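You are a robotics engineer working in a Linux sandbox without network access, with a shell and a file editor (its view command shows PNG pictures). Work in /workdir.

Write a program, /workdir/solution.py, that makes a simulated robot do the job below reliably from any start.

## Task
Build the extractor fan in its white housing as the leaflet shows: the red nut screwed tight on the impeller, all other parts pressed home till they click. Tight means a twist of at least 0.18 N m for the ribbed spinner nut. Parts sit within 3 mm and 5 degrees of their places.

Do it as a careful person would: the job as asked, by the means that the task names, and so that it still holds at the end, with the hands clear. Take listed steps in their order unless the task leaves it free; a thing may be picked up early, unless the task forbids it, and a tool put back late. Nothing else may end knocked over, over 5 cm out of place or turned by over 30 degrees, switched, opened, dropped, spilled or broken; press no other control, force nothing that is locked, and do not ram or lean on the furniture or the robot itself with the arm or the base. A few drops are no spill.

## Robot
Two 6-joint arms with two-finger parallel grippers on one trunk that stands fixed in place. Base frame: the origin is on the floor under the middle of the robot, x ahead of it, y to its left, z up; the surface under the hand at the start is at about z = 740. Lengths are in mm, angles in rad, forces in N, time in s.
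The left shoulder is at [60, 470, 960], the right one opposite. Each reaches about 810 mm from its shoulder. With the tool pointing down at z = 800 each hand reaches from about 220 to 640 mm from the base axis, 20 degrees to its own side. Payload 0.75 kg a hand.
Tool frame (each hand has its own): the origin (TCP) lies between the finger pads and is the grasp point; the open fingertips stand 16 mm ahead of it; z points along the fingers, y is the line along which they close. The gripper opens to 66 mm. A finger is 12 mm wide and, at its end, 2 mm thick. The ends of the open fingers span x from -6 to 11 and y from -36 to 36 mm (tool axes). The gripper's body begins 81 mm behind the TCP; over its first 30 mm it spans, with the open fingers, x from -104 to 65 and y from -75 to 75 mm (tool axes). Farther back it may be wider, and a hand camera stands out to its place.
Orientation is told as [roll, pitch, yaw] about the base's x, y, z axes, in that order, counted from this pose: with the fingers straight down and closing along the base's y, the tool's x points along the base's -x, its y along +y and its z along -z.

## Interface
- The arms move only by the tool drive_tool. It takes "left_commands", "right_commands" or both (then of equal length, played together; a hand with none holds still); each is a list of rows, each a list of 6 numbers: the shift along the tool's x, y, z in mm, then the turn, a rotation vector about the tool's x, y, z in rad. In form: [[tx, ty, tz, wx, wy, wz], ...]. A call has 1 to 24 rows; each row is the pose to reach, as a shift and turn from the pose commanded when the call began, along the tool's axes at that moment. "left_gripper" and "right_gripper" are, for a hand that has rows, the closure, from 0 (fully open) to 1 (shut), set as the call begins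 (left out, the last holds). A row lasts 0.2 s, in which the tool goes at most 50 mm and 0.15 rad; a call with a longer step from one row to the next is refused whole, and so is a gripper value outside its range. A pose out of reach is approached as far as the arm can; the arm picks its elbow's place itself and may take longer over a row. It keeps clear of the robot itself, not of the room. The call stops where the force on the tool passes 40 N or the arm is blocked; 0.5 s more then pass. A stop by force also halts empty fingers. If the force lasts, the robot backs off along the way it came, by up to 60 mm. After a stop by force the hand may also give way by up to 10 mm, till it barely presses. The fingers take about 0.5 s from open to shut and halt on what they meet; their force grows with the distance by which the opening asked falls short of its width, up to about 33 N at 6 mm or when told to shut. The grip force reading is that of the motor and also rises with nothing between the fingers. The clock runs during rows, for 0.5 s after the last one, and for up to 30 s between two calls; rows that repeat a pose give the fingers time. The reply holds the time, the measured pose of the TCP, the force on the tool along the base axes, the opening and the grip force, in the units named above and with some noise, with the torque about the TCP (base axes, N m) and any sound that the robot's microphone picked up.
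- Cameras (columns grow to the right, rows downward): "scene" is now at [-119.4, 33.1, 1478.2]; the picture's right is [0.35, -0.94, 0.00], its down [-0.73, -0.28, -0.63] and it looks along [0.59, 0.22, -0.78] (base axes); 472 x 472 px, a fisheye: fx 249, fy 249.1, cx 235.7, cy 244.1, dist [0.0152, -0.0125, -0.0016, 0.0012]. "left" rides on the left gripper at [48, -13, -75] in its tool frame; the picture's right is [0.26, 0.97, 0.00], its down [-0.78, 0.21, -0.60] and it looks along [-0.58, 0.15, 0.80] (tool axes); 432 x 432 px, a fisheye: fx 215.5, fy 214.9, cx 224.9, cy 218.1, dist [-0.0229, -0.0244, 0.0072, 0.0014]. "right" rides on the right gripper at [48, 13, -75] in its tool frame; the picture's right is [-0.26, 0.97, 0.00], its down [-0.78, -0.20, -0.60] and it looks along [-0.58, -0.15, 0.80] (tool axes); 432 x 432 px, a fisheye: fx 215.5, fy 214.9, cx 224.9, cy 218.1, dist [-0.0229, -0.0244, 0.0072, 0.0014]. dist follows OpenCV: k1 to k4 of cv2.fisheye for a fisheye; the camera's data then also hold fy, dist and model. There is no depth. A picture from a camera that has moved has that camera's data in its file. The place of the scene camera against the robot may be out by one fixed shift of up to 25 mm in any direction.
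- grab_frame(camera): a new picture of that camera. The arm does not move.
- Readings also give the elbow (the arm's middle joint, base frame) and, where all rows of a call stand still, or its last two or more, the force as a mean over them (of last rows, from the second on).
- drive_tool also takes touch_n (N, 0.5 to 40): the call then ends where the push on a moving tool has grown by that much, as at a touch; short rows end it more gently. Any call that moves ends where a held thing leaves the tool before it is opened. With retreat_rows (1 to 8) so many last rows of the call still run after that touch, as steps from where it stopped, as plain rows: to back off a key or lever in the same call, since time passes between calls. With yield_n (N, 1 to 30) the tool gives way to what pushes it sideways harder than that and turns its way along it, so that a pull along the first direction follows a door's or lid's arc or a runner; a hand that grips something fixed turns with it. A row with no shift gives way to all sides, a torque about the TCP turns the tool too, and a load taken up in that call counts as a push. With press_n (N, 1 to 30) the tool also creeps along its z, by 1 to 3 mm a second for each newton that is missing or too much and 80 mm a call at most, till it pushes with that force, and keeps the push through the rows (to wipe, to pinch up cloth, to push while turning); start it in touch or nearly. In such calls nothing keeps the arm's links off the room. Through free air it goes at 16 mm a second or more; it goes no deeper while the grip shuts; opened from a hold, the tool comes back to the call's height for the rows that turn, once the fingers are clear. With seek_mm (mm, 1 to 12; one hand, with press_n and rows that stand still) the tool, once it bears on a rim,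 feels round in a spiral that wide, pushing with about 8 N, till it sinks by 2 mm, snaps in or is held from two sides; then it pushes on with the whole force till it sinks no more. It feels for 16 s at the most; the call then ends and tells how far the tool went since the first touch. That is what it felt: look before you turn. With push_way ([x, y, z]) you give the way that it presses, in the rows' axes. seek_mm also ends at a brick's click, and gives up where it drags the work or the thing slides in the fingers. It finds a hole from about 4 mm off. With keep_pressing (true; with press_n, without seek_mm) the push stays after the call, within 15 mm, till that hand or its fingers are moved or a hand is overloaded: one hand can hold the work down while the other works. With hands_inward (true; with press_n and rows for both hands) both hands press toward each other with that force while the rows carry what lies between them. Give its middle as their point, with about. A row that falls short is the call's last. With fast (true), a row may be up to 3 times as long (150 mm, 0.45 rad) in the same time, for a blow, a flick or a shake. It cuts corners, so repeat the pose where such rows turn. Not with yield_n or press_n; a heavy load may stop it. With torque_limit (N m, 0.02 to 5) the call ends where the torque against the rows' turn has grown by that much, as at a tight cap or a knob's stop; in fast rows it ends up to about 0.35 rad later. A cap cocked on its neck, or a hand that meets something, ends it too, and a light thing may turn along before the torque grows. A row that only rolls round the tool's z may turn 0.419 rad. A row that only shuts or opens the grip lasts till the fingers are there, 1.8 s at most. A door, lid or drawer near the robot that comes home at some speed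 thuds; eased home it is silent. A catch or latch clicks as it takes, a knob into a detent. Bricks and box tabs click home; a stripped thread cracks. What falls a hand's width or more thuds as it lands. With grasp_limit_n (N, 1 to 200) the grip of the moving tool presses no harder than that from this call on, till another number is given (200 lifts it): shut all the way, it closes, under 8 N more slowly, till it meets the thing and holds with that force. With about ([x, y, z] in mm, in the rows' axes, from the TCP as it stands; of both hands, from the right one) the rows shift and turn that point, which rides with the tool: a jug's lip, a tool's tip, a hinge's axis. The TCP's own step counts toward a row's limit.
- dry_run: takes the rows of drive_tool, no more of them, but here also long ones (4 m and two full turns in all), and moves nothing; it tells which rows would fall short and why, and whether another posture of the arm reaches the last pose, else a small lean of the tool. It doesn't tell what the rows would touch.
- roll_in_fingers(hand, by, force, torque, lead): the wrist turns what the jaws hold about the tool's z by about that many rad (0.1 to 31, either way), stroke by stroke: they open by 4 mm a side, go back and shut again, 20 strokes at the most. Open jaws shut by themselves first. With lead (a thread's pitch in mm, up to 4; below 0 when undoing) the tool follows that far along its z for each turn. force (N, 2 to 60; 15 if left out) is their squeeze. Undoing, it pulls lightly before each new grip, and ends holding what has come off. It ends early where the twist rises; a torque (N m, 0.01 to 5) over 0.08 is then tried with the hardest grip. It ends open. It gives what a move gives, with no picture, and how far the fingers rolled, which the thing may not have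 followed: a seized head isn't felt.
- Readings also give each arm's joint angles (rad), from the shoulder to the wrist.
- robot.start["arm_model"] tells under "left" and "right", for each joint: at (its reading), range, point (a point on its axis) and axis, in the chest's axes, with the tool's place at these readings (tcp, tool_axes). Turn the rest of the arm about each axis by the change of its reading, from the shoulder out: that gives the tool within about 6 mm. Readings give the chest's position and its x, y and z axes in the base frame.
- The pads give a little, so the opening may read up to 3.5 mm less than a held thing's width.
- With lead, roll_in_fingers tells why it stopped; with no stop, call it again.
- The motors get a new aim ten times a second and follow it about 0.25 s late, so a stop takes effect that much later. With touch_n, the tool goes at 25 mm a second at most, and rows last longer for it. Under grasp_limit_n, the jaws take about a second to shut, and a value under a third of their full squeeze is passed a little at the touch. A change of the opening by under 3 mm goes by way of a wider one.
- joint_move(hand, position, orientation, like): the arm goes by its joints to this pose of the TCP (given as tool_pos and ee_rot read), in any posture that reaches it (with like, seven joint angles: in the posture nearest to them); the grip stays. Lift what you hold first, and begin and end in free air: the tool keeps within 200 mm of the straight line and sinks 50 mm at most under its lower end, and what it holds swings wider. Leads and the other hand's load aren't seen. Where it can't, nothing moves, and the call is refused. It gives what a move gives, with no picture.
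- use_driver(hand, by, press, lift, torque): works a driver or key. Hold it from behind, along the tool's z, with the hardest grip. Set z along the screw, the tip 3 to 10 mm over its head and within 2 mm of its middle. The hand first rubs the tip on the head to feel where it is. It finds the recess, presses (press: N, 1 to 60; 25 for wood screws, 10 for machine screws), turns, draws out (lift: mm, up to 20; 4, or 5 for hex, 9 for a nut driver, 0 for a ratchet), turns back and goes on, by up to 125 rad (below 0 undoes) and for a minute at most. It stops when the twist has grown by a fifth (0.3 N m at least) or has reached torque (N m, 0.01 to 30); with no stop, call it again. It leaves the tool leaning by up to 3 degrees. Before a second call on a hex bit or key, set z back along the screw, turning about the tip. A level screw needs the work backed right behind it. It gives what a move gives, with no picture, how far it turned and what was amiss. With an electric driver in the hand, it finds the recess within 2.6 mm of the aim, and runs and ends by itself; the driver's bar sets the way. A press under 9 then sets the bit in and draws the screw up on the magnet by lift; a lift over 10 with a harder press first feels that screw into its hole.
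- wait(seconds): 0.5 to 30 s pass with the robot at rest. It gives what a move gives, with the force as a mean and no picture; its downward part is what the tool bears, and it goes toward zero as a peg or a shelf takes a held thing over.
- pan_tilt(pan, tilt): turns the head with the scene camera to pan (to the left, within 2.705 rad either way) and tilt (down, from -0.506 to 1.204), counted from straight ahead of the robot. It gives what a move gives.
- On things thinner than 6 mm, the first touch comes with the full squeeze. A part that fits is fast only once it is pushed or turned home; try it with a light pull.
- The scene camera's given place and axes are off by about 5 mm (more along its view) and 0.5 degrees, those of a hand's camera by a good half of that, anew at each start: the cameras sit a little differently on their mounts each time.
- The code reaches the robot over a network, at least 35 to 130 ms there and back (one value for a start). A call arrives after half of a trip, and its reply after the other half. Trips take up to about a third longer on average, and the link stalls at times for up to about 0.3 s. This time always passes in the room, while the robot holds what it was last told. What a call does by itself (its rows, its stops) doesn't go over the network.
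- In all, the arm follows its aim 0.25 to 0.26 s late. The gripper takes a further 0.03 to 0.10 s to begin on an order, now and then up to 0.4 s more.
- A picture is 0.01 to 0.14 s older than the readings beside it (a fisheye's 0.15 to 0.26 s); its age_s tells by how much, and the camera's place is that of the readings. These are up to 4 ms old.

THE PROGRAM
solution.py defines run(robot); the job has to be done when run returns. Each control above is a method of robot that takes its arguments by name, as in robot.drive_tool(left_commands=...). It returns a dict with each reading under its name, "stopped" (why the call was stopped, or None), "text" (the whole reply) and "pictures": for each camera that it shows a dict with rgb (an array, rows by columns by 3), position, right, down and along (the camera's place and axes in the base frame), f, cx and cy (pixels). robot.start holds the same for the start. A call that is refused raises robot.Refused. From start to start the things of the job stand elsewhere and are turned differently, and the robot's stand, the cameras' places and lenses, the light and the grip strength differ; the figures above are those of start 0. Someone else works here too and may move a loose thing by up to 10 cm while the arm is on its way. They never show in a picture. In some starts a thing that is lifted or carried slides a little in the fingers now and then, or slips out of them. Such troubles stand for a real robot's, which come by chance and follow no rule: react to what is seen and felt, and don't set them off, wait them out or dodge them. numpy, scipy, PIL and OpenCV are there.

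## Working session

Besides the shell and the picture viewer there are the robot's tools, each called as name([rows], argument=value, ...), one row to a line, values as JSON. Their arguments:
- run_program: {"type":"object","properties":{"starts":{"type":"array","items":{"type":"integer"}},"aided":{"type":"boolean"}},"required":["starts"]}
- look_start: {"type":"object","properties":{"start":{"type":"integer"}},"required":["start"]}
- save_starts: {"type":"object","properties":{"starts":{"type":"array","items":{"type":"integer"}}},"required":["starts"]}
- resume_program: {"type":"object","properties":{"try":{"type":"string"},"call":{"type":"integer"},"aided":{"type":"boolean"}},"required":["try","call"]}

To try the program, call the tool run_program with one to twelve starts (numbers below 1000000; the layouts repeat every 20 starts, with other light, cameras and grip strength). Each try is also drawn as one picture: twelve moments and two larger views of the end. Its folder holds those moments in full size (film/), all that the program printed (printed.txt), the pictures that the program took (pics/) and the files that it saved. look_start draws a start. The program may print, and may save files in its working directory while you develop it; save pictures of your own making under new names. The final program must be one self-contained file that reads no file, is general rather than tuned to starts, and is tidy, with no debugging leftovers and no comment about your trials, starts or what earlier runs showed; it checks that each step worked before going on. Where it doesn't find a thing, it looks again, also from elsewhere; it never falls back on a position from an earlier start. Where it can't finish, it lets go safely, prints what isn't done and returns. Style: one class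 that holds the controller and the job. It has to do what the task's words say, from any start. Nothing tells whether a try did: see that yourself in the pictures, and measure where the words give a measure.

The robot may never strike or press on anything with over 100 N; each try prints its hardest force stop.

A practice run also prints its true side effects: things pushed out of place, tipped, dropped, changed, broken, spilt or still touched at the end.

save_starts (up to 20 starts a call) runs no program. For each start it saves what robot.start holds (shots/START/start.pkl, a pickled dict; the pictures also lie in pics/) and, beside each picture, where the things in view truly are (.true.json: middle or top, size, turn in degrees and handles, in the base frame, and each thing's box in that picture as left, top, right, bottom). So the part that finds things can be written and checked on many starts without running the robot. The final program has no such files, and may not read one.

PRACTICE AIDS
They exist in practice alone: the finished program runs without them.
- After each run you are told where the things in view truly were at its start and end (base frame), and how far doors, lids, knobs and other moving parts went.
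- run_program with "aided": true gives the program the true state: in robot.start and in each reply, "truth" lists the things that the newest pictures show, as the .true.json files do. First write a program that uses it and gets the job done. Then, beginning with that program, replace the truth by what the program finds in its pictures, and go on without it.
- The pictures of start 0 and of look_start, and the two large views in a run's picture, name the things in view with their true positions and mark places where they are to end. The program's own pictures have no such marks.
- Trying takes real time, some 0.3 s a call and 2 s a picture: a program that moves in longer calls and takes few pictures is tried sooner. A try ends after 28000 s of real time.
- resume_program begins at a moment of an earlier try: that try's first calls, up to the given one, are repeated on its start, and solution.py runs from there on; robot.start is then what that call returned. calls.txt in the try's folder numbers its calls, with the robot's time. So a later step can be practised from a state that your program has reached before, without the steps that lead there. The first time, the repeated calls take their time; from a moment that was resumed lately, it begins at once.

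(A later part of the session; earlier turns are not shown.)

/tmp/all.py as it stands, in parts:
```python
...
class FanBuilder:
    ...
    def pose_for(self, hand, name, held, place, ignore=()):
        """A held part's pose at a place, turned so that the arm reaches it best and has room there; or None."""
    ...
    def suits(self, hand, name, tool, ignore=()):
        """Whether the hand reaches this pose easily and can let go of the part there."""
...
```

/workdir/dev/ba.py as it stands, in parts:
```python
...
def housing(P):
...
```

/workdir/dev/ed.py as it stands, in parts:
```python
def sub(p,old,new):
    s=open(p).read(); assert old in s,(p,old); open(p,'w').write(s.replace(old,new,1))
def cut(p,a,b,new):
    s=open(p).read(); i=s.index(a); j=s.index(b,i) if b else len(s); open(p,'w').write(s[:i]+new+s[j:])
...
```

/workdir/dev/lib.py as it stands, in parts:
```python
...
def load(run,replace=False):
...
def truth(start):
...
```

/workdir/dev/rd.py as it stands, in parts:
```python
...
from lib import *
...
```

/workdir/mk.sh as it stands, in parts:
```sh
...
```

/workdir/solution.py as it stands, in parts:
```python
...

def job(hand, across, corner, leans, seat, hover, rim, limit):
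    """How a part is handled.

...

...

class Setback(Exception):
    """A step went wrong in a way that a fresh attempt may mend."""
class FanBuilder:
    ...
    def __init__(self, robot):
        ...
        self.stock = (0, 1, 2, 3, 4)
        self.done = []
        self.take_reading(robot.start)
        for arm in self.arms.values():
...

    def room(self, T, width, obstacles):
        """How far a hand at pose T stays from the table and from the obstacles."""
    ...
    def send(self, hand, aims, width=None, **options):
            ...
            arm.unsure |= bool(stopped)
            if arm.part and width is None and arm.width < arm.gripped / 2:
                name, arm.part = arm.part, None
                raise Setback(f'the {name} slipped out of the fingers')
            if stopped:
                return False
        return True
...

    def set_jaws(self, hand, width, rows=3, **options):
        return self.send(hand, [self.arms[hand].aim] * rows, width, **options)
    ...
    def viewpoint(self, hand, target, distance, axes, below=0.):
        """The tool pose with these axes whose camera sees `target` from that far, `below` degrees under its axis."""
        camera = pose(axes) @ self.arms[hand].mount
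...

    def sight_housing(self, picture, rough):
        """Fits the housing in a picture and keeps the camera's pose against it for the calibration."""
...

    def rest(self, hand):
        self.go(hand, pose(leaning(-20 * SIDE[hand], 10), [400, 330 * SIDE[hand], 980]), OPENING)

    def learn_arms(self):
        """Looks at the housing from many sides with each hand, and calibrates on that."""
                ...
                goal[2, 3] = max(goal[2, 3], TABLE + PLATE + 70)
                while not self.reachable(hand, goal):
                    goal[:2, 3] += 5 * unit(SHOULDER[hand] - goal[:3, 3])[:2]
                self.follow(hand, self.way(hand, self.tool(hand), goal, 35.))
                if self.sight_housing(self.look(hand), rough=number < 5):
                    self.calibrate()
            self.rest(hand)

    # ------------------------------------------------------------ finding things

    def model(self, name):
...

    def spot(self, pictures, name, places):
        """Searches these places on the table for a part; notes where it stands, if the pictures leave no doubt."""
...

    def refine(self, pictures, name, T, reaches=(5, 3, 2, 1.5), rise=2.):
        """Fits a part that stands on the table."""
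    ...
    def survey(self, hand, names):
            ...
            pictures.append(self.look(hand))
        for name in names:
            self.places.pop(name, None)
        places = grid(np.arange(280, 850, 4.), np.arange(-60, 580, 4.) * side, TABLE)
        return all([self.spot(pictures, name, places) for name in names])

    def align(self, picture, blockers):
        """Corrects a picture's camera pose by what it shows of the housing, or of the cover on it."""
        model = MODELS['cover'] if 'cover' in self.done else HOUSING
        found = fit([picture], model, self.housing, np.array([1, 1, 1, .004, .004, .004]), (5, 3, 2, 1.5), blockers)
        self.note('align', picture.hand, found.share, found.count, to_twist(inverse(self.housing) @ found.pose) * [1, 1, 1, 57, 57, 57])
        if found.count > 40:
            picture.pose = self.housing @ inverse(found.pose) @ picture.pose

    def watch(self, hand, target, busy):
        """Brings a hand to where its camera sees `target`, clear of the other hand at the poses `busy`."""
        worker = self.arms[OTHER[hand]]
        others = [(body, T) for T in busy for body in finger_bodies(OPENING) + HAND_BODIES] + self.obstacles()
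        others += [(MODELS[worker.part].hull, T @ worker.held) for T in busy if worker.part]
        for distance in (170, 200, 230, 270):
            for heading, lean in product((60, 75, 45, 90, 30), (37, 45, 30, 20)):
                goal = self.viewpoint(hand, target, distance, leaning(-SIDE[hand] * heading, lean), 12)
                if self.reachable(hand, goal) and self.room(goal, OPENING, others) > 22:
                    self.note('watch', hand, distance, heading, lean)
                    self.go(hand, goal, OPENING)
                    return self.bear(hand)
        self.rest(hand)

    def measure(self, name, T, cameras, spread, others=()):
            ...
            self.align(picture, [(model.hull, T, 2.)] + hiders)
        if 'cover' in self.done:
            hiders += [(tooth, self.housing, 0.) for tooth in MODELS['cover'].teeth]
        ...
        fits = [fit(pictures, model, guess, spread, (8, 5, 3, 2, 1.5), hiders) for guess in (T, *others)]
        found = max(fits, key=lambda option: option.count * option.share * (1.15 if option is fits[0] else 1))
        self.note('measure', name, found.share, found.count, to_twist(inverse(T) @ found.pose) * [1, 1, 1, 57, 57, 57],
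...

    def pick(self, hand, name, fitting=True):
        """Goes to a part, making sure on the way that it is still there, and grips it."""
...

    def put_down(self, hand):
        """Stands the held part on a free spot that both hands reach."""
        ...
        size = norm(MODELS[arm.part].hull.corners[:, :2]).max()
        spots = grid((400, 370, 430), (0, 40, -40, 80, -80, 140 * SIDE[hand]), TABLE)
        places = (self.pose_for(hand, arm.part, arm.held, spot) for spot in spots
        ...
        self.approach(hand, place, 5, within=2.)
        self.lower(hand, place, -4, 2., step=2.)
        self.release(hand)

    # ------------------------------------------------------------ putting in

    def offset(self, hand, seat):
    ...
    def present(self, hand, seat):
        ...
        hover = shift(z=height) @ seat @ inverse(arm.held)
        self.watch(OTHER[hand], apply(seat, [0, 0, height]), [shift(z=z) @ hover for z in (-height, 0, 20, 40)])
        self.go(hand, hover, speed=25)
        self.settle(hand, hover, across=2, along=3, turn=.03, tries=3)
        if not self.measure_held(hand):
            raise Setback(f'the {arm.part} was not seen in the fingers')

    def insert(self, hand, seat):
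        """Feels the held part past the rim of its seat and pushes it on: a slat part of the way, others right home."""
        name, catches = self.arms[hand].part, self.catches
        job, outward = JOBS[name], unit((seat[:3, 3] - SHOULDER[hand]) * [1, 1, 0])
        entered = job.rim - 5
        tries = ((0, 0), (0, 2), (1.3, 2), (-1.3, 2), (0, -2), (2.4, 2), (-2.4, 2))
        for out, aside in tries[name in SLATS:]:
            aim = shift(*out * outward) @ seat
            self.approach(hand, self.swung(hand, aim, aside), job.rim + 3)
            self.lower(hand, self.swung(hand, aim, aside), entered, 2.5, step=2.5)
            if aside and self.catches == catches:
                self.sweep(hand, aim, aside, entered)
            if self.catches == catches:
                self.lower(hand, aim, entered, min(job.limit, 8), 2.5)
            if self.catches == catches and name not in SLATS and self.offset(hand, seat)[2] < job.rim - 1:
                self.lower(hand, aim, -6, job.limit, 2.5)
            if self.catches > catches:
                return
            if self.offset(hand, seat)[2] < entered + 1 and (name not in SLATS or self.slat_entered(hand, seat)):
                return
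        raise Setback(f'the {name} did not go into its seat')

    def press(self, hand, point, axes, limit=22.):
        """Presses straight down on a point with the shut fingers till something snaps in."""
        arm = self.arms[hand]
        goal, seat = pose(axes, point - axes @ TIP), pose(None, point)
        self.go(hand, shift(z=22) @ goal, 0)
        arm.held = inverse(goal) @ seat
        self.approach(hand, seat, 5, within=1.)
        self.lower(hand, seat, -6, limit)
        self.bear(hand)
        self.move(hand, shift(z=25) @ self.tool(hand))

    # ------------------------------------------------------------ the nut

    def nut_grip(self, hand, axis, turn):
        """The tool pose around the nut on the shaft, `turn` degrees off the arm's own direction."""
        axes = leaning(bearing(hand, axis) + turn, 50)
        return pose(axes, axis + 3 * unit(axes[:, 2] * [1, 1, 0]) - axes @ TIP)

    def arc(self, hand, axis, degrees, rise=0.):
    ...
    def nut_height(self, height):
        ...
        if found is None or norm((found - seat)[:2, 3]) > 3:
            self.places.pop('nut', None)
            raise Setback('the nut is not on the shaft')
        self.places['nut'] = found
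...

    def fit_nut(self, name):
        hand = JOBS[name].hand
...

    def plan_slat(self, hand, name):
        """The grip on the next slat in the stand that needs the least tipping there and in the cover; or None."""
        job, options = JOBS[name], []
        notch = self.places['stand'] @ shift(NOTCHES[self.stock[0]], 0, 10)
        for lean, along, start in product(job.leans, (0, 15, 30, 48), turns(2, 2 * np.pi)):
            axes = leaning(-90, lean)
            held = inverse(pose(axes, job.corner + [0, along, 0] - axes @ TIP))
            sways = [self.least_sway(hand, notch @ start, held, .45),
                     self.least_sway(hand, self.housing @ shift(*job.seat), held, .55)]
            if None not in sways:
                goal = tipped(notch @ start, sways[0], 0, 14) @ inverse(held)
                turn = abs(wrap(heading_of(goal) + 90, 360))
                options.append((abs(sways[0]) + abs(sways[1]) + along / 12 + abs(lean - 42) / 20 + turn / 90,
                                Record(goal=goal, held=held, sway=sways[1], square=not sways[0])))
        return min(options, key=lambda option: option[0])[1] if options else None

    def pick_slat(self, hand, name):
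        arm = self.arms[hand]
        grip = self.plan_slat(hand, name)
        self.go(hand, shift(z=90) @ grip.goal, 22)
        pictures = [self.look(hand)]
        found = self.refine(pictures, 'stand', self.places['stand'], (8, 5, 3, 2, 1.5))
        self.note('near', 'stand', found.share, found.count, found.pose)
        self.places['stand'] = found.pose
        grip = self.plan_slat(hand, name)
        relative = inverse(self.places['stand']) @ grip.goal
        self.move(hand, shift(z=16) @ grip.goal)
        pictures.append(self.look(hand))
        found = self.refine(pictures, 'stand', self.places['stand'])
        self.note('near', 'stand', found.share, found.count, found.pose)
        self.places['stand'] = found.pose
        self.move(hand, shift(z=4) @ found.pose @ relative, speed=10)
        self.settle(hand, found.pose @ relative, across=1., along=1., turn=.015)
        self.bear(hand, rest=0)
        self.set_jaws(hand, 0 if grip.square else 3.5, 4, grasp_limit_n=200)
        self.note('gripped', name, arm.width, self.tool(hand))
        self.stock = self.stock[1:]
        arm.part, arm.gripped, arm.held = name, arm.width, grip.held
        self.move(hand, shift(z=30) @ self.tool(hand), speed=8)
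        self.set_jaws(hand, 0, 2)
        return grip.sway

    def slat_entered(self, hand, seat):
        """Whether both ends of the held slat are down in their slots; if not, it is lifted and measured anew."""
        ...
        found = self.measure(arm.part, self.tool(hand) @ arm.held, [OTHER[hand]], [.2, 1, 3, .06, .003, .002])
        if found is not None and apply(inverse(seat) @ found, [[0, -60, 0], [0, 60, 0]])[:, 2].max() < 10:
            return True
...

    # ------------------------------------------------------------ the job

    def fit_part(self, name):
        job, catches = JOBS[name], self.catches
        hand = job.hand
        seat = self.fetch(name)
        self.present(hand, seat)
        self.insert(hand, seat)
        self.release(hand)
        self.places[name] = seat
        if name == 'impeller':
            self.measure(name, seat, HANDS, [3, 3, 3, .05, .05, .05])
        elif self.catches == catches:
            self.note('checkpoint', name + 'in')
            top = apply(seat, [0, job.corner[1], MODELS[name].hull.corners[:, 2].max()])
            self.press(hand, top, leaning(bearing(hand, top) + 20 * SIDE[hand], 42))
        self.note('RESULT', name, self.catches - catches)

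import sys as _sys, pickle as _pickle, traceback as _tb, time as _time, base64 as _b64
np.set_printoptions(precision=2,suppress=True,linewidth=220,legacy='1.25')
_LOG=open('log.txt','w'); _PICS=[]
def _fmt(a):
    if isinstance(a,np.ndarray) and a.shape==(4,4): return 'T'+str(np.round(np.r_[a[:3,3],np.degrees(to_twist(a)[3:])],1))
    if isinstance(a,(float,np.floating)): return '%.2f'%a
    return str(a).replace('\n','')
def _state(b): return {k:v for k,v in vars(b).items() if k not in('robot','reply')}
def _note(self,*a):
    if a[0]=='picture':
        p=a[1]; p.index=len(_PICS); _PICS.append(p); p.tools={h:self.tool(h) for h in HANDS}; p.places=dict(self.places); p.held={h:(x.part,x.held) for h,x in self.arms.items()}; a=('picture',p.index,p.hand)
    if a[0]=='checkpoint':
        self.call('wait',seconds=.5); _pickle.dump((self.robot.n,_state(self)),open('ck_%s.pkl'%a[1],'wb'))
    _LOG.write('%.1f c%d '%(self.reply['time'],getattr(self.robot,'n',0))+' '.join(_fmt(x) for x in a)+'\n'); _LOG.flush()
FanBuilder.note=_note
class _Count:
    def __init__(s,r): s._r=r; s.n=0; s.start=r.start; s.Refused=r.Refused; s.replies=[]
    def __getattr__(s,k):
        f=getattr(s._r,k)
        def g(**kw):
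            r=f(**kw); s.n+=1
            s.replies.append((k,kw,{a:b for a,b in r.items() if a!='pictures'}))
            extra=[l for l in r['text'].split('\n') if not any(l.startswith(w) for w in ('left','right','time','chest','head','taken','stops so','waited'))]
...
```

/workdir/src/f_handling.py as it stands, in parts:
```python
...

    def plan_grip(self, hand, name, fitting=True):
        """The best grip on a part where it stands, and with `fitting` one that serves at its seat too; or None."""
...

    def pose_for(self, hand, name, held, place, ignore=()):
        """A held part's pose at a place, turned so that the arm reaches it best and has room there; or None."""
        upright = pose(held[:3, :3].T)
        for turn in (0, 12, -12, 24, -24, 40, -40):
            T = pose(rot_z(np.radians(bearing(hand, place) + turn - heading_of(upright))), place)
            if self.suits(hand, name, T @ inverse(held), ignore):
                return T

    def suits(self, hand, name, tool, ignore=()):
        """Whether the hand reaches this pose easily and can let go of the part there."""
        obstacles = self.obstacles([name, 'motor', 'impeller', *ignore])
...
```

```bash
cd /workdir && grep -v -E "housing (left|right)|picture|calibrated|align|watch" runs/035_start9/log.txt | sed -n '/checkpoint cover/,$p' | cut -d' ' -f2- | tr -s ' ' | cut -c1-150 | sed -n '8,32p'; n=$(grep -m1 "heard: pop" runs/035_start9/log.txt | sed -E 's/ *c([0-9]+).*/\1/'); python3 dev/rd.py 035_start9 left $((n-6)) $((n+3)) | cut -c1-160
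```

```text
c281 go right 36.87 0.00 T[555.6 -35.1 906.9 -52.4 126.5 21.7]
c283 go left 21.37 24.04 T[617. 61.7 888. 92.7 88.3 -45.2]
c288 settled left 2 [ 0.59 -0.43 1.6 -0.31 -0.41 -0.28]
 truth slat 593 389 760 y-100 t0; slat 616 -2 869 y-90 t6; slat 620 384 760 y-100 t0; slat 648 379 760 y-100 t0; slat stand 620 384 748 y-100 t0
 truth slat 675 375 760 y-100 t0
c293 measure first slat 0.70 114 [ 0.48 -3.17 -1.04 -0.09 -0.01 0.03] T[38.3 -2.6 52.1 0.2 -5.6 0.3] [79, 13, 34, 47, 83, 81, 37, 27]
c297 settled left 3 [ 0.05 -0.37 -0.8 0.23 0.67 0. ]
c298 lower 0.00 [ 0.78 0.46 12.58 -0.06 0.08 0.17] 4.00
c299 lower 0 [ 1.15 -0.11 12.59 -0.21 -0.09 0.07] 4.00
c300 lower 2.50 [ 1.56 -0.45 12.53 -0.31 0.02 0.05] 4.00
c300 sweep 0 [ 1.52 1.1 12.62]
c301 sweep -3 [1.13 0.29 5.62]
 truth slat 617 1 852 y-90 t7
c303 measure first slat 0.74 73 [ 0.02 0.03 -0.85 -0.16 -0.02 -0. ] T[39.2 0.3 33.8 -0.2 -5.7 0.6] [53]
 c304 !! heard: pop
 truth slat 618 0 847 y-90 t0
c310 measure first slat 0.54 119 [ 0.68 -0.31 1.31 0.42 0.02 -0.01] T[38.7 -0.3 30.3 0.4 0. -0. ] [64]
c311 checkpoint firin
c311 RESULT first slat -1
c312 checkpoint first
c312 go left 25.24 0.00 T[585.6 358.5 867. -83.5 97.8 46.3]
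c316 near stand 0.75 337 T[618.8 388.4 740.5 0. -0. -9.1]
c320 near stand 0.62 584 T[619.1 389. 740.1 -0. -0. -9.3]
c330 settled left 8 [-1.01 -1.07 -4.28 4.77 51.09 42.78]
c332 gripped second slat 0.00 T[588.9 459. 771.5 135.7 15.3 -17.2]
298 drive 2 384.5 [615.7, 61.6, 875.6] [  9. -58. -96.] [-21.1, 9.4, 1.9] 4.0 [1.13 0.62 1.05] 
299 drive 2 385.4 [616.1, 61.1, 875.5] [  9. -58. -96.] [-6.9, 3.9, 4.9] 4.0 [1.13 0.62 1.05] 
300 drive 2 386.4 [616.6, 60.8, 875.4] [  9. -58. -96.] [-19.4, 9.2, 7.2] 4.0 [1.14 0.61 1.05] 
301 drive 2 387.4 [615.9, 59.9, 868.6] [  8. -58. -95.] [-6.2, 2.6, 6.1] 4.0 [1.14 0.62 1.04] 
302 wait 0 388.5 [615.9, 59.8, 868.3] [  9. -58. -95.] [-1.8, -0.7, 5.4] 4.0 [1.14 0.62 1.04] 
304 drive 2 389.6 [615.9, 59.9, 868.1] [  9. -58. -95.] [-6.4, 2.4, 0.2] 4.0 [1.14 0.62 1.04] 
305 drive 3 391.4 [615.8, 60.0, 869.1] [  9. -57. -95.] [-16.1, 6.5, 1.8] 14.0 [1.14 0.62 1.04] 
306 drive 3 392.5 [616.4, 60.2, 904.8] [  9. -57. -95.] [-1.7, 0.2, -6.0] 14.0 [1.1  0.58 1.09] 
307 wait 0 393.6 [616.4, 59.8, 905.6] [  9. -57. -96.] [-0.4, -0.4, -4.7] 14.0 [1.1  0.58 1.09] 
```

```bash
cd /workdir && cat > dev/x.py <<'E'
from ed import *
# ---- models
cut(C,'def job(','class Setback','''def job(hand, across, corner, leans, seat, hover, rim, limit, button):
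    """How a part is handled.

    It is `across` wide between the jaws, which take it at one of `leans` with the fingers' lowest corner at `corner`
    (ahead, left, above its foot). It is measured `hover` above its `seat` on the housing, first meets that `rim` above
    it, is pushed with up to `limit` N while held, and after that is pressed at its `button`.
    """
    return Record(hand=hand, across=across, corner=np.array(corner, float), leans=leans, seat=seat, hover=hover,
                  rim=rim, limit=limit, button=button, play=16 if across > 6 else 10)


JOBS = {
    'motor': job('left', 8, (3, 0, 48), (42, 46), (0, 0, -55), 62, 13, 13, (0, 0, 72)),
    'impeller': job('left', 27.2, (3, 0, 18), (42, 46), (0, 0, -17), 50, 35, 5, None),
    'nut': job('right', 26.6, (3, 0, 2.5), (50,), (0, 0, 9), 22, 8, 0, (0, 0, 16)),
    'capacitor': job('left', 18, (3, 0, 12), (42, 35, 48, 54), (0, 72.2, 0), 20, 7, 13, (0, 0, 25)),
    'timer': job('right', 16, (3, 0, 12), (42, 35, 46, 30, 50, 25, 54, 58, 62), (0, -72.2, 0), 20, 7, 13, (-10, 0, 23)),
    'switch': job('right', 28, (2, 0, 11.5), (42, 35, 46, 30, 50, 25, 54, 58, 62), (-72.1, 0, 0), 20, 7, 13, (0, 0, 22)),
    'cover': job('right', 36.4, (3, -74.9, 30), (40, 35, 45, 30, 25, 50, 55), (0, 0, 0), 30, 13, 8, (0, -74.9, 42)),
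    **{name: job('left', 5, (0, 0, 10), (62, 58, 52, 46, 38, 30, 22), (x, 0, 29), 26, 13, 4, (0, 0, 20))
       for name, x in zip(SLATS, SLOTS)}}


''')
# ---- control
sub(D,'''        self.done = []
''','''        self.seated = []
        self.done = []
''')
sub(D,'''    def room(self''','''    def hand_and_load(self, hand):
        arm = self.arms[hand]
        return self.hand_bodies(hand) + ([(MODELS[arm.part].hull, self.tool(hand) @ arm.held)] if arm.part else [])

    def room(self''')
sub(D,'''            if arm.part and width is None and arm.width < arm.gripped / 2:
                name, arm.part = arm.part, None
                raise Setback(f'the {name} slipped out of the fingers')
''','''            if arm.part and width is None and arm.width < arm.gripped / 2:
                name, arm.part = arm.part, None
                self.places[name] = pose(None, [*(self.tool(hand) @ arm.held)[:2, 3], TABLE])
                raise Setback(f'the {name} slipped out of the fingers')
''')
cut(D,'    def go(','    def set_jaws','''    def go(self, hand, goal, width=None, speed=35., first=True):
        """Up, across and down to a true pose, as low as keeps the hand and its load clear of everything.

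        A hand that goes `first` has the other one, if that is empty, make way.
        """
        arm, other, start = self.arms[hand], OTHER[hand], self.tool(hand)
        points = hand_skin(round(max(arm.width, width or 0)))
        if arm.part:
            points = np.r_[points, apply(arm.held, skin([MODELS[arm.part].hull]))]
        first = first and not self.arms[other].part
        obstacles = self.obstacles() + ([] if first else self.hand_and_load(other))
        options = []
        for level in max(start[2, 3], goal[2, 3]) + np.r_[-abs((goal - start)[2, 3]):160:15]:
            ends = [shift(z=max(level - T[2, 3], 0)) @ T for T in (start, goal)]
            path = [forward(hand, self.true_angles(hand, q)) for q in self.way(hand, *ends, 25.)]
            options.append((min(clearance(apply(T, points), obstacles) for T in path), ends, path))
            if options[-1][0] > (19 if arm.part else 14):
                break
        room, ends, path = max(options, key=lambda option: option[0] - .02 * option[1][0][2, 3])
        if first and any(distance(body, at, apply(T, points)) < 16 for body, at in self.hand_bodies(other)
                         for T in path + [goal, shift(z=-20) @ goal]):
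            self.rest(other)
        self.note('go', hand, room, ends[1][2, 3] - goal[2, 3], goal)
        free = ends[0][2, 3] == start[2, 3] or self.move(hand, ends[0], rest=0)
        free = free and self.follow(hand, self.way(hand, self.tool(hand), ends[1], speed), width)
        if free and arm.unsure:
            self.reset_aim(hand)
        if not (free and (ends[1][2, 3] == goal[2, 3] or self.move(hand, goal))):
            raise Setback(f'the {hand} arm was stopped on its way')

    def lift(self, hand, height, speed=20.):
        return self.move(hand, shift(z=height) @ self.tool(hand), speed)

    def rest(self, hand):
        """Takes a hand out of the way, to its own side."""
        goal = pose(leaning(-20 * SIDE[hand], 10), [400, 330 * SIDE[hand], 980])
        if norm((goal - self.tool(hand))[:3, 3]) > 20:
            self.go(hand, goal, None if self.arms[hand].part else OPENING, first=False)

''')
# ---- seeing
cut(E,'    def rest(','    def learn_arms','')
sub(E,'''        """The tool pose with these axes whose camera sees `target` from that far, `below` degrees under its axis."""''','''        """The tool pose with these axes whose camera sees `target` from that far, `below` degrees under its axis."""''')
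sub(E,'''    def sight_housing(''','''    def drawn_in(self, hand, goal):
        """A pose, shifted toward the shoulder as far as the arm needs it."""
        poses = [shift(*way * unit(SHOULDER[hand] - goal[:3, 3])[:2]) @ goal for way in range(0, 200, 5)]
        return next((T for T in poses if self.reachable(hand, T)), goal)

    def sight_housing(''')
sub(E,'''                while not self.reachable(hand, goal):
                    goal[:2, 3] += 5 * unit(SHOULDER[hand] - goal[:3, 3])[:2]
                self.follow(hand, self.way(hand, self.tool(hand), goal, 35.))
''','''                self.follow(hand, self.way(hand, self.tool(hand), self.drawn_in(hand, goal), 35.))
''')
sub(E,'''                    self.calibrate()
            self.rest(hand)
''','''                    self.calibrate()
            self.rest(hand)
            if sum(sighting.hand == hand for sighting in self.sightings) < 5:
                raise Setback(f'the {hand} camera did not find the housing')
''')
cut(E,'    def spot(','    def refine','''    def convincing(self, name, found):
        """Whether a fit shows a thing; the long straight edges of a large one also match when it is far out."""
        return found.share > (.52 if name in ('cover', 'stand') else .35) and found.count > 8

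    def spot(self, pictures, name, places):
        """Searches these places on the table for a thing; notes where it stands, if the pictures leave no doubt."""
        model = self.model(name)
        for picture in pictures:
            if picture.classes is None:
                picture.blockers = picture.blockers + [(HOUSING.hull, self.housing, 3.)]
                picture.classes = colour_classes(picture, TABLE)
        yaws = np.arange(-6, 6) * np.pi / 12 if model.period == np.pi else [0]
        for score, T in search(pictures, model, places, yaws):
            fits = [self.refine(pictures, name, T @ start, (8, 6, 4, 2.5, 1.5), rise=1.) for start in model.starts]
            found = max(fits, key=lambda option: option.count * option.share)
            self.note('spot', name, score, found.share, found.count, found.pose)
            if score > .2 and self.convincing(name, found):
                self.places[name] = found.pose
                return True
        return False

''')
cut(E,'        for name in names:\n            self.places.pop','    def align','''        for name in names:
            self.spot(pictures, name, grid(np.arange(240, 880, 4.), np.arange(-100, 580, 4.) * side, TABLE))

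    def look_around(self, name):
        """Looks from above for a thing about where it was last seen. Tells whether it was found."""
        place, pictures = self.places.pop(name)[:3, 3], []
        hand = min(HANDS, key=lambda option: norm(place - SHOULDER[option]) + 1e3 * bool(self.arms[option].part))
        steps = np.arange(-135, 136, 3.)
        for turn in (-15, 20):
            axes = leaning(bearing(hand, place) + turn, 5)
            self.go(hand, self.drawn_in(hand, self.viewpoint(hand, place, 300 if name == 'cover' else 240, axes, 16)),
                    OPENING)
            pictures.append(self.look(hand))
        return self.spot(pictures, name, grid(place[0] + steps, place[1] + steps, TABLE))

    def locate(self, name):
        """Finds a loose thing: near where it was, or else anywhere on the table."""
        if name in self.places and self.look_around(name):
            return
        for hand in HANDS[::1 if name in ('motor', 'impeller', 'stand') else -1]:
            self.survey(hand, [name])
            if name in self.places:
                return
        raise Setback(f'the {name} was not found')

''')
sub(E,"MODELS['cover'] if 'cover' in self.done","MODELS['cover'] if 'cover' in self.seated")
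sub(E,"if 'cover' in self.done:","if 'cover' in self.seated:")
sub(E,'''                    self.go(hand, goal, OPENING)
                    return self.bear(hand)''','''                    self.go(hand, goal, OPENING, first=False)
                    return self.bear(hand)''')
sub(E,"(1.15 if option is fits[0] else 1)","(1.3 if option is fits[0] else 1)")
# ---- handling
cut(F,'    def pick(','    def put_down','''    def close_in(self, hand, name, goal, width, heights):
        """Takes the hand down by stages to a grip on a loose thing, with an eye on that.

        Gives the grip as corrected on the way, or None if the thing is not where it was thought to be.
        """
        planned, pictures = self.places[name], []
        self.go(hand, shift(z=heights[0]) @ goal, OPENING)
        for height in heights[1:]:
            pictures.append(self.look(hand))
            found = self.refine(pictures, name, self.places[name], (8, 5, 3, 2, 1.5)[len(pictures) > 1:]).pose
            newest = self.refine(pictures[-1:], name, found)
            self.note('near', name, newest.share, newest.count, norm((newest.pose - found)[:3, 3]), found)
            if not self.convincing(name, newest) or norm((newest.pose - found)[:3, 3]) > 4:
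                self.lift(hand, 70 - height)
                return self.locate(name)
            self.places[name] = found
            change = found @ inverse(planned) if MODELS[name].period == np.pi else shift(*(found - planned)[:3, 3])
            if norm((change @ goal - goal)[:3, 3]) > 12 or abs(yaw_of(change)) > .1:
                self.lift(hand, 70 - height)
                return None
            if height:
                self.move(hand, shift(z=height) @ change @ goal, width=width)
        self.settle(hand, change @ goal, across=1., along=1., turn=.017)
        return change @ goal

    def pick(self, hand, name, fitting):
        """Grips a part where it stands. Tells whether it is in the fingers."""
        arm, job, grip = self.arms[hand], JOBS[name], self.plan_grip(hand, name, fitting)
        goal = self.close_in(hand, name, grip.goal, grip.width, (70, 30, 6, 0))
        if goal is None:
            return False
        self.bear(hand, width=job.across + 10, rest=0)
        self.set_jaws(hand, 0, 3, grasp_limit_n=200)
        self.note('gripped', name, arm.width)
        if not -5 < arm.width - job.across < (1 if fitting else 14):
            self.set_jaws(hand, grip.width)
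            self.lift(hand, 60)
            self.locate(name)
            return False
        place = self.places.pop(name)
        arm.part, arm.gripped = name, arm.width
        arm.held = inverse(self.tool(hand)) @ (goal @ grip.held if MODELS[name].period == np.pi else place)
        arm.held[1, 3] = grip.held[1, 3]
        return True

    def fetch(self, name):
        """Takes a part in the hand that fits it, by way of a handier place if need be. Gives its seat."""
        hand = JOBS[name].hand
        for _ in range(8):
            if self.arms[OTHER[hand]].part:
                self.put_down(OTHER[hand])
            if self.arms[hand].part:
                seat = self.seat_for(hand, name, self.arms[hand].held)
                if seat is not None:
                    return seat
                self.put_down(hand)
            ways = ((hand, True), (hand, False), (OTHER[hand], False)) if name in self.places else ()
            helper, fitting = next(((helper, fitting) for helper, fitting in ways
                                    if self.plan_grip(helper, name, fitting)), (None, None))
            if not helper:
                self.locate(name)
            elif self.pick(helper, name, fitting) and not fitting:
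                self.put_down(helper)
        raise Setback(f'the {name} could not be picked up')

    def release(self, hand):
        """Lets go of the held part where it is, and lifts the hand off it.

        A tipped slat is wedged in its slots and would pry the cover up if the hand's weight came off it first.
        """
        arm = self.arms[hand]
        if arm.part not in SLATS:
            self.bear(hand)
        name, arm.part = arm.part, None
        self.places[name] = self.tool(hand) @ arm.held
        self.set_jaws(hand, min(arm.gripped + JOBS[name].play, OPENING))
        self.lift(hand, 35)

''')
sub(F,"grid((400, 370, 430), (0, 40, -40, 80, -80, 140 * SIDE[hand]), TABLE)","grid((350, 380, 410), (0, 40, -40, 80, -80, 140 * SIDE[hand]), TABLE)")
sub(F,'''        self.lower(hand, place, -4, 2., step=2.)
        self.release(hand)
''','''        self.lower(hand, place, -4, 2., step=2.)
        name = arm.part
        self.release(hand)
        self.places[name] = place
''')
sub(F,'''        self.watch(OTHER[hand], apply(seat, [0, 0, height]), [shift(z=z) @ hover for z in (-height, 0, 20, 40)])
        self.go(hand, hover, speed=25)
''','''        self.go(hand, hover, speed=25)
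        self.watch(OTHER[hand], apply(seat, [0, 0, height]), [shift(z=z) @ hover for z in (-height, 0, 20, 40)])
''')
cut(F,'    def insert(',None,'''    def insert(self, hand, seat):
        """Feels the held part past the rim of its seat and pushes it on: a slat most of the way, others right home."""
        name = self.arms[hand].part
        job, outward = JOBS[name], unit((seat[:3, 3] - SHOULDER[hand]) * [1, 1, 0])
        entered = job.rim - 5
        tries = ((0, 0), (0, 2), (1.3, 2), (-1.3, 2), (0, -2), (2.4, 2), (-2.4, 2))
        for out, aside in tries[name in SLATS:]:
            aim, catches = shift(*out * outward) @ seat, self.catches
            self.approach(hand, self.swung(hand, aim, aside), job.rim + 3)
            self.lower(hand, self.swung(hand, aim, aside), entered, 2.5, step=2.5)
            if aside and self.catches <= catches:
                self.sweep(hand, aim, aside, entered)
            if self.catches <= catches:
                self.lower(hand, aim, entered, min(job.limit, 8), 2.5)
            if self.catches <= catches and self.offset(hand, seat)[2] < job.rim - 1:
                self.lower(hand, aim, 4 if name in SLATS else -6, job.limit, 2.5)
            if self.offset(hand, seat)[2] < entered + (3 if self.catches > catches else 1):
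                if name not in SLATS or self.slat_entered(hand, seat):
                    return
        self.lift(hand, job.hover - self.offset(hand, seat)[2], 6)
        raise Setback(f'the {name} did not go into its seat')

    def press(self, name, limit):
        """Presses straight down on a seated part with the shut fingers till something snaps in.

        A narrow top is pressed with the sloping side of the fingertips, which needs less exact an aim.
        """
        job = JOBS[name]
        hand, narrow = 'right' if name in SLATS else job.hand, job.across < 10
        point = apply(self.housing @ shift(*job.seat), job.button)
        axes = leaning(bearing(hand, point), 55) if narrow else leaning(bearing(hand, point) + 20 * SIDE[hand], 42)
        point += narrow * (4 * unit(axes[:, 2] * [1, 1, 0]) - [0, 0, 1])
        goal, seat = pose(axes, point - axes @ TIP), pose(None, point)
        self.go(hand, shift(z=22) @ goal, 0)
        self.arms[hand].held = inverse(goal) @ seat
        self.approach(hand, seat, 5, within=1.)
        self.lower(hand, seat, -6, limit)
        self.bear(hand)
        self.lift(hand, 25)

    def press_home(self, name):
        """Presses a part, and any that may have come loose meanwhile, till all catches have been heard to take."""
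        wanted = sum(part not in ('impeller', 'nut') for part in self.seated)
        if 'cover' in self.seated:
            suspects = [name] + ['cover'] * (name != 'cover') + [part for part in SLATS if part in self.done][::-1]
        else:
            covered = ['impeller'] + ['motor'] * ('nut' in self.seated)
            suspects = [part for part in self.seated[::-1] if part not in covered]
        for limit, part in product((20., 30.), suspects):
            if self.catches < wanted:
                self.press(part, limit)
        if self.catches < wanted:
            raise Setback(f'the {name} did not click home')
        self.catches = wanted
''')
# ---- slats
cut(H,'    def plan_slat','    def slat_entered','''    def plan_slat(self, hand, name):
        """The grip on the next slat in the stand that needs the least tipping there and in the cover; or None."""
        job, options = JOBS[name], []
        notch = self.places['stand'] @ shift(NOTCHES[self.stock[0]], 0, 10)
        for lean, along, start in product(job.leans, (0, 15, 30, 49), turns(2, 2 * np.pi)):
            axes = leaning(-90, lean)
            held = inverse(pose(axes, job.corner + [0, along, 0] - axes @ TIP))
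            sways = [self.least_sway(hand, notch @ start, held, .45),
                     self.least_sway(hand, self.housing @ shift(*job.seat), held, .55)]
            goal = tipped(notch @ start, sways[0] or 0, 0, 14) @ inverse(held)
            if None not in sways and self.room(goal, 22, self.obstacles(['stand'])) > 12:
                turn = abs(wrap(heading_of(goal) + 90, 360))
                options.append((abs(sways[0]) + abs(sways[1]) + along / 12 + abs(lean - 42) / 20 + turn / 90,
                                Record(goal=goal, held=held, square=not sways[0])))
        return min(options, key=lambda option: option[0])[1] if options else None

    def fetch_slat(self, name):
        """Draws the next slat out of the stand. Gives its seat, tipped as far as the arm's reach demands."""
        hand = JOBS[name].hand
        arm = self.arms[hand]
        for _ in range(6):
            if arm.part:
                seat = self.housing @ shift(*JOBS[name].seat)
                sway = self.least_sway(hand, seat, arm.held, .55)
                return tipped(seat, 20 if sway is None else sway, 0)
            grip = 'stand' in self.places and self.plan_slat(hand, name)
            if not grip:
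                self.locate('stand')
            elif self.close_in(hand, 'stand', grip.goal, 22, (80, 30, 6, 0)) is not None:
                self.bear(hand, rest=0)
                self.set_jaws(hand, 0 if grip.square else 3.5, 4, grasp_limit_n=200)
                self.note('gripped', name, arm.width, self.tool(hand))
                self.lift(hand, 30, 8)
                self.set_jaws(hand, 0, 2)
                if 2 < arm.width < 6:
                    self.stock = self.stock[1:]
                    arm.part, arm.gripped, arm.held = name, arm.width, grip.held
        raise Setback(f'the {name} could not be picked up')

''')
cut(H,'        if found is not None and apply',None,'''        if found is not None and apply(inverse(seat) @ found, [[0, -60, 0], [0, 60, 0]])[:, 2].max() < 11:
            return True
        self.lift(hand, 22, 5)
        self.present(hand, seat)
        return False
''')
# ---- nut
cut(G,'    def fit_nut',None,'''    def start_nut(self, hand, seat):
        """Stands the held nut on the end of the shaft, with a grip so light that it finds its own way onto it."""
        self.set_jaws(hand, 0, 3, grasp_limit_n=1.5)
        self.measure_held(hand)
        self.approach(hand, seat, 13, .5)
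        for _ in range(2):
            self.lower(hand, seat, 6.5, 0, step=1.5)
        self.arms[hand].part = None
        self.set_jaws(hand, 34, 2)

    def tighten_nut(self, hand):
        """Runs the nut down the shaft with light strokes, then pulls it tight with firm ones."""
        height = self.nut_height(self.places['nut'][2, 3] - self.housing[2, 3] - JOBS['nut'].seat[2])
        for _ in range(20):
            strokes = int(np.clip(height / .25, 1, 6))
            for count in range(strokes):
                self.stroke(hand, height - .2 * count)
            before, height = height, self.nut_height(height - .2 * strokes)
            if height < .4 or (height < 1.5 and before - height < .05 * strokes):
                break
        for _ in range(2):
            self.stroke(hand, 0.)
        self.note('checkpoint', 'nutdown')
        stops = 0
        for _ in range(24):
            stops += self.stroke(hand, 0., .15 if stops < 2 else .35) or stops >= 2
            self.note('nut', _nut(self))
            if stops == 5:
                break
        height = self.nut_height(0.)
        self.lift(hand, 35)
        if stops < 5 or height > 2:
            raise Setback('the nut is not tight')
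''')
open(I,'w').write('''
    # ------------------------------------------------------------ the job

    def fit_part(self, name):
        """Puts one part in and makes it fast, going on from wherever an earlier attempt left off."""
        hand = JOBS[name].hand
        if name not in self.seated:
            seat = self.fetch_slat(name) if name in SLATS else self.fetch(name)
            self.present(hand, seat)
            if name == 'nut':
                self.start_nut(hand, seat)
                self.places[name] = shift(z=8) @ seat
            else:
                self.insert(hand, seat)
                self.release(hand)
                self.places[name] = self.housing @ shift(*JOBS[name].seat)
            self.seated.append(name)
            self.note('checkpoint', name.split()[0] + 'in')
        if name == 'nut':
            self.tighten_nut(hand)
        if name == 'impeller' or name in SLATS:
            self.measure(name, self.places[name], HANDS, [.5, 1, 5, .06, .003, .003] if name in SLATS else [3, 3, 3, .05, .05, .05])
        self.press_home(name)

    def build(self):
        self.learn_arms()
        self.survey('right', ('cover', 'nut', 'capacitor', 'timer', 'switch'))
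        self.rest('right')
        self.survey('left', ('motor', 'impeller', 'stand'))
        self.note('checkpoint', 'survey')
        self.fit_all()

    def fit_all(self):
        for name in JOBS:
            for left in range(3, -1, -1):
                if name in self.done:
                    break
                try:
                    self.fit_part(name)
                    self.done.append(name)
                    self.note('RESULT', name, self.catches)
                    self.note('checkpoint', name.split()[0])
                except Setback as setback:
                    self.note('Setback', setback)
                    if not left:
                        raise
        for hand in HANDS:
            self.rest(hand)
''')
sub(G,'''            self.places.pop('nut', None)
''','''            self.seated.remove('nut')
''')
E
cd dev && python3 x.py && cd .. && cat > dev/e14.py <<'E'
def experiment(b):
    b.fit_all() if _RESUME else b.build()
E
./mk.sh e14 && python3 -m pyflakes solution.py 2>&1 | head; cat dev/t11.py | head -40
```

```text
Traceback (most recent call last):
  File "/workdir/dev/x.py", line 3, in <module>
    cut(C,'def job(','class Setback','''def job(hand, across, corner, leans, seat, hover, rim, limit, button):
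    ~~~^^^^^^^^^^^^^^^^^^^^^^^^^^^^^^^^^^^^^^^^^^^^^^^^^^^^^^^^^^^^^^^^^^^^^^^^^^^^^^^^^^^^^^^^^^^^^^^^^^^^^^^
  File "/workdir/dev/ed.py", line 4, in cut
    s=open(p).read(); i=s.index(a); j=s.index(b,i) if b else len(s); open(p,'w').write(s[:i]+new+s[j:])
                                      ~~~~~~~^^^^^
ValueError: substring not found
bash: ./mk.sh: No such file or directory
cat: dev/t11.py: No such file or directory
```

```bash
cd /workdir && sed -i "s/^cut(C,'def job(','class Setback',/cut(C,'def job(',None,/" dev/x.py && python3 - <<'E'
s=open('/workdir/dev/x.py').read()
s=s.replace("for name, x in zip(SLATS, SLOTS)}}\n\n\n''')","for name, x in zip(SLATS, SLOTS)}}\n''')")
open('/workdir/dev/x.py','w').write(s)
E
head -5 src/d_control.py; (cd dev && python3 x.py) && cat > dev/e14.py <<'E'
def experiment(b):
    b.fit_all() if _RESUME else b.build()
E
./mk.sh e14 && python3 -m pyflakes solution.py 2>&1 | head; cat dev/t11.py | head -40
```

```text
class Setback(Exception):
    """A step went wrong in a way that a fresh attempt may mend."""


python3.13: No module named pyflakes
from lib import *
import time
def layout(s):
    T={}
    for f in glob.glob(f'/workdir/shots/{s}/pics/*.true.json'):
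        for t in json.load(open(f))['things']: T[t['name']]=t
    out={}
    for key in ('motor','impeller','nut','capacitor','timer','switch','cover'):
        for n,t in T.items():
            if key in n: out[key]=pose(rot_z(np.radians(t['yaw']+90)),[*t['centre'][:2],TABLE])
    return out
if __name__=='__main__':
  b=FanBuilder.__new__(FanBuilder); b.arms={h:Record(offset=np.zeros(6)) for h in HANDS}; b.housing=shift(578,0,805)
  for s in range(20):
    b.places=layout(s); o=[]; t=time.time()
    for name in ('motor','impeller','nut','capacitor','timer','switch','cover'):
        if name not in b.places: o.append(' '*17); continue
        h=JOBS[name].hand; g=b.plan_grip(h,name); tag=name[0]
        if not g: h='right'; g=b.plan_grip(h,name,False); tag='*'
        try:
            if not g: raise Setback
            g.room=b.room(g.goal,g.width,b.obstacles([name])); lean=np.degrees(np.arccos(-g.goal[2,2]))
            ref=np.degrees(yaw_of(b.places[name])) if MODELS[name].period==np.pi else bearing(h,g.goal[:3,3])
            o.append('%s l%2.0f h%+3.0f w%2d r%2.0f'%(tag,lean,heading_of(g.goal)-ref,g.width,g.room))
        except Setback: o.append(name[0]+' ---------------')
        b.places[name]=b.housing@shift(*JOBS[name].seat)
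    print('%2d'%s,'|'.join(o),'%.1f'%(time.time()-t))
```

```bash
cd /workdir && cat > dev/t19.py <<'E'
from lib import *
from t11 import layout
from multiprocessing import Pool
def free(b,name):
    pts=apply(b.places[name],skin([MODELS[name].hull],5.))
    return clearance(pts+[0,0,10],b.obstacles([name]))>3 and pts[:,0].min()>235 and pts[:,0].max()<800
def one(s):
    rng=np.random.default_rng(s)
    b=FanBuilder.__new__(FanBuilder); b.arms={h:Record(offset=np.zeros(6)) for h in HANDS}; b.housing=shift(580,0,805); b.stock=(0,1,2,3,4)
    b.places=layout(s); b.places['stand']=pose(truth(s)['slat2'][:3,:3],[*truth(s)['slat2'][:2,3],TABLE]); out=[]
    for name in ('motor','impeller','nut','capacitor','timer','switch','cover','stand'):
        if name not in b.places: continue
        T0=b.places[name]
        for k in range(7):
            while True:
                a=rng.uniform(0,7); b.places[name]=shift(*(k>0)*rng.uniform(50,100)*np.array([np.cos(a),np.sin(a)]))@T0
                if free(b,name) or k==0: break
            if name=='stand':
                if k>2: break
                r=[]
                for i,n in enumerate(SLATS):
                    b.stock=tuple(range(i,5)); r.append(b.plan_slat('left',n) is not None)
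                out.append((name,k>0,0 if all(r) else 3,s,b.places[name][:2,3].round(),round(np.degrees(yaw_of(T0))),r)); continue
            h=JOBS[name].hand
            way=next((i for i,(hh,f) in enumerate(((h,True),(h,False),(OTHER[h],False))) if b.plan_grip(hh,name,f)),3)
            out.append((name,k>0,way,s,b.places[name][:2,3].round(),round(np.degrees(yaw_of(T0)))))
        b.places[name]=b.housing@shift(*JOBS[name].seat) if name!='stand' else T0
    return out
if __name__=='__main__':
    R=sum(Pool(os.cpu_count()).map(one,range(20)),[])
    for name in ('motor','impeller','nut','capacitor','timer','switch','cover','stand'):
        for m in (False,True): print(name,m,np.bincount([r[2] for r in R if r[0]==name and r[1]==m],minlength=4),end=' | ')
        print()
    for r in R:
        if r[2]==3: print(r[0],r[1],r[3:])
E
nproc; cd dev && time OMP_NUM_THREADS=1 OPENBLAS_NUM_THREADS=1 python3 t19.py
```

```text
2
motor False [20  0  0  0] | motor True [120   0   0   0] | 
impeller False [20  0  0  0] | impeller True [118   0   0   2] | 
nut False [20  0  0  0] | nut True [115   0   0   5] | 
capacitor False [ 0  0 18  0] | capacitor True [  0   0 107   1] | 
timer False [19  1  0  0] | timer True [104   8   0   8] | 
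switch False [17  2  0  0] | switch True [89 12  0 13] | 
cover False [20  0  0  0] | cover True [105  15   0   0] | 
stand False [20  0  0  0] | stand True [39  0  0  1] | 
switch True (0, array([ 620., -264.]), 0)
impeller True (2, array([740., 185.]), -23)
timer True (2, array([ 694., -326.]), 32)
nut True (3, array([ 318., -397.]), 20)
switch True (4, array([ 771., -253.]), -26)
switch True (4, array([ 744., -226.]), -26)
timer True (6, array([ 723., -218.]), 7)
timer True (7, array([ 771., -267.]), -4)
switch True (7, array([ 743., -249.]), -27)
switch True (8, array([ 759., -291.]), -31)
switch True (8, array([ 749., -314.]), -31)
stand True (8, array([689., 393.]), -1, [True, True, True, True, False])
switch True (10, array([ 774., -293.]), -33)
timer True (11, array([ 749., -243.]), -31)
timer True (11, array([ 723., -213.]), -31)
timer True (11, array([ 733., -218.]), -31)
timer True (12, array([ 745., -243.]), -7)
capacitor True (13, array([ 511., -356.]), -11)
switch True (13, array([ 752., -218.]), -3)
impeller True (14, array([748., 189.]), 21)
nut True (15, array([ 536., -385.]), -28)
switch True (16, array([ 787., -245.]), 5)
switch True (16, array([ 678., -241.]), 5)
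nut True (17, array([ 324., -426.]), 31)
switch True (17, array([ 758., -217.]), -4)
switch True (17, array([ 752., -194.]), -4)
nut True (18, array([ 565., -359.]), -34)
switch True (18, array([ 767., -242.]), 23)
nut True (19, array([ 514., -308.]), -27)
timer True (19, array([ 555., -288.]), -3)
real	1m22.034s
user	2m27.753s
sys	0m0.195s
```

```bash
cd /workdir && cat > dev/x.py <<'E'
from ed import *
cut(F,'    def plan_grip','    def pose_for','''    def plan_grip(self, hand, name, fitting):
        """The best grip on a part where it stands, and with `fitting` one that serves at its seat too; or None."""
        job, place = JOBS[name], self.places[name]
        obstacles, toward = self.obstacles([name]), bearing(hand, place[:3, 3])
        square = MODELS[name].period == np.pi
        sides, leans = [(0, job.across)], job.leans
        if not fitting:
            leans += tuple(lean for lean in (35, 50, 28, 56, 20, 62) if lean not in leans)
            sides += [(90, np.ptp(MODELS[name].hull.corners[:, 0]))] * (name in ('timer', 'switch'))
        if square:
            headings = [(toward + wrap(np.degrees(yaw_of(place)) + side - toward, 180) + turn, side, across, abs(turn))
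                        for side, across in sides for turn in range(-27, 28, 3) if abs(turn) < 7 or not fitting]
        else:
            headings = [(toward + turn, 0, job.across, abs(turn) / 25) for turn in range(-90, 91, 10)]
        options = []
        for (heading, side, across, cost), (rank, lean), spare in product(headings, enumerate(leans), (34, 18)):
            facing = pose(rot_z(np.radians(heading)), place[:3, 3])
            goal = pose(leaning(heading, lean), apply(facing, job.corner) - leaning(heading, lean) @ TIP)
            if self.reachable(hand, goal):
                grip = Record(goal=goal, across=across, width=min(across + spare, OPENING),
                              held=inverse(goal) @ (facing @ pose(rot_z(np.radians(side))) if square else place))
                room = self.room(goal, grip.width, obstacles)
                if room > 0:
                    options.append((cost + side / 4 + rank - spare / 10 - 4 * min(room, 9), grip))
        return next((grip for _, grip in sorted(options, key=lambda option: option[0])
                     if not fitting or self.seat_for(hand, name, grip.held) is not None), None)

''')
sub(F,"arm, job, grip = self.arms[hand], JOBS[name], self.plan_grip(hand, name, fitting)","arm, grip = self.arms[hand], self.plan_grip(hand, name, fitting)")
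sub(F,"self.bear(hand, width=job.across + 10, rest=0)","self.bear(hand, width=grip.across + 10, rest=0)")
sub(F,"arm.width - job.across <","arm.width - grip.across <")
E
cd dev && python3 x.py && time OMP_NUM_THREADS=1 OPENBLAS_NUM_THREADS=1 python3 t19.py
```

```text
motor False [20  0  0  0] | motor True [120   0   0   0] | 
impeller False [20  0  0  0] | impeller True [118   1   0   1] | 
nut False [20  0  0  0] | nut True [118   1   0   1] | 
capacitor False [ 0  0 18  0] | capacitor True [  0   0 108   0] | 
timer False [19  1  0  0] | timer True [104  13   0   3] | 
switch False [17  2  0  0] | switch True [89 16  0  9] | 
cover False [20  0  0  0] | cover True [105  15   0   0] | 
stand False [20  0  0  0] | stand True [39  0  0  1] | 
switch True (4, array([ 771., -253.]), -26)
switch True (4, array([ 744., -226.]), -26)
timer True (6, array([ 723., -218.]), 7)
timer True (7, array([ 771., -267.]), -4)
switch True (8, array([ 759., -291.]), -31)
stand True (8, array([689., 393.]), -1, [True, True, True, True, False])
timer True (12, array([ 745., -243.]), -7)
switch True (13, array([ 752., -218.]), -3)
impeller True (14, array([748., 189.]), 21)
switch True (16, array([ 787., -245.]), 5)
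switch True (16, array([ 678., -241.]), 5)
switch True (17, array([ 758., -217.]), -4)
switch True (17, array([ 752., -194.]), -4)
switch True (18, array([ 767., -242.]), 23)
nut True (19, array([ 514., -308.]), -27)
real	1m52.226s
user	3m24.558s
sys	0m0.139s
```

```bash
cd /workdir && cat > dev/x.py <<'E'
from ed import *
cut(F,'    def pose_for','    def suits','''    def pose_for(self, hand, name, held, place, ignore=()):
        """A held part's pose at a place, turned so that the arm reaches it best and has room there; or None."""
        heading = heading_of(pose(held[:3, :3].T))
        askew = heading * (MODELS[name].period == np.pi)
        for turn in sorted(range(72, -73, -12), key=lambda option: abs(wrap(option - askew, 180))):
            T = pose(rot_z(np.radians(bearing(hand, place) + turn - heading)), place)
            if self.suits(hand, name, T @ inverse(held), ignore):
                return T

''')
E
(cd dev && python3 x.py) && ./mk.sh e14 && cat > dev/t20.py <<'E'
from lib import *
import time
for run in sorted(glob.glob('/workdir/runs/035_*')):
    r=os.path.basename(run); P,d=load(r,True); b=d['b']; b.note=lambda *a:None; b.places={}; b.stock=(0,1,2,3,4); s=int(r.split('start')[1]); T=truth(s); T['stand']=T['slat2']; o=[]; t=time.time()
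    for idx,names,side in (((18,19,20),('cover','nut','capacitor','timer','switch'),-1),((21,22,23),('motor','impeller','stand'),1)):
        for n in names:
            ok=b.spot([P[i] for i in idx],n,grid(np.arange(240, 880, 4.), np.arange(-100, 580, 4.) * side, TABLE))
            o.append(n[:3]+(' ---' if not ok else ' ?' if n not in T else ' %.0f/%.0f'%(norm((b.places[n]-T[n])[:2,3]),np.degrees(wrap(yaw_of(b.places[n])-yaw_of(T[n]),np.pi))*(MODELS[n].period==np.pi))))
    print(r,' '.join(o),'%.1fs'%(time.time()-t))
E
cd dev && python3 t20.py
```

```text
035_start10 cov 2/-0 nut 4/-0 cap 3/-0 tim 4/-3 swi 3/1 mot 2/-0 imp 2/0 sta 1/-0 10.3s
035_start11 cov 4/0 nut 3/-0 cap 5/0 tim 7/-3 swi 6/2 mot 1/0 imp 2/0 sta 1/0 9.3s
035_start17 cov 7/1 nut 6/-0 cap 8/-0 tim 8/4 swi 8/2 mot 4/-0 imp 7/0 sta 7/1 9.0s
035_start19 cov 3/-1 nut 6/0 cap 7/-0 tim 6/1 swi 7/2 mot 6/-0 imp 6/0 sta 4/-0 9.4s
035_start2 cov 6/0 nut 6/-0 cap ? tim 6/1 swi 7/6 mot 3/-0 imp 4/0 sta 7/1 8.7s
035_start4 cov 3/-0 nut 3/-0 cap 4/-0 tim 5/-2 swi 5/-3 mot 3/-0 imp 4/0 sta 4/-0 8.6s
035_start8 cov 5/0 nut 4/0 cap 4/0 tim 6/-2 swi 9/7 mot 7/-0 imp 7/0 sta 6/-0 8.6s
035_start9 cov 9/0 nut --- cap 9/0 tim 10/-1 swi 11/0 mot 3/-0 imp 4/-0 sta 7/0 8.8s
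```

```bash
cd /workdir/dev && cat > t21.py <<'E'
from lib import *
P,d=load('035_start9',True); b=d['b']; b.places={}; b.note=lambda *a:print(*[x[:3,3] if isinstance(x,np.ndarray) else x for x in a])
for n in ('cover','nut'): b.spot([P[i] for i in (18,19,20)],n,grid(np.arange(240, 880, 4.), -np.arange(-100, 580, 4.), TABLE))
show([ortho(P[i],np.eye(4),200,900,-600,120,.68,745.,1.,100) for i in (18,19,20)],3)
E
python3 t21.py
```

```text
spot cover 0.995688533782959 0.6829268292682927 252 [ 594.11 -224.67  741.18]
spot nut 1.0 0.34545454545454546 19 [ 402.17 -248.57  740.06]
spot nut 0.005245772462864313 0.0 0 [ 420. -264.  740.]
spot nut 0.0 0.0 0 [244.  96. 740.]
```

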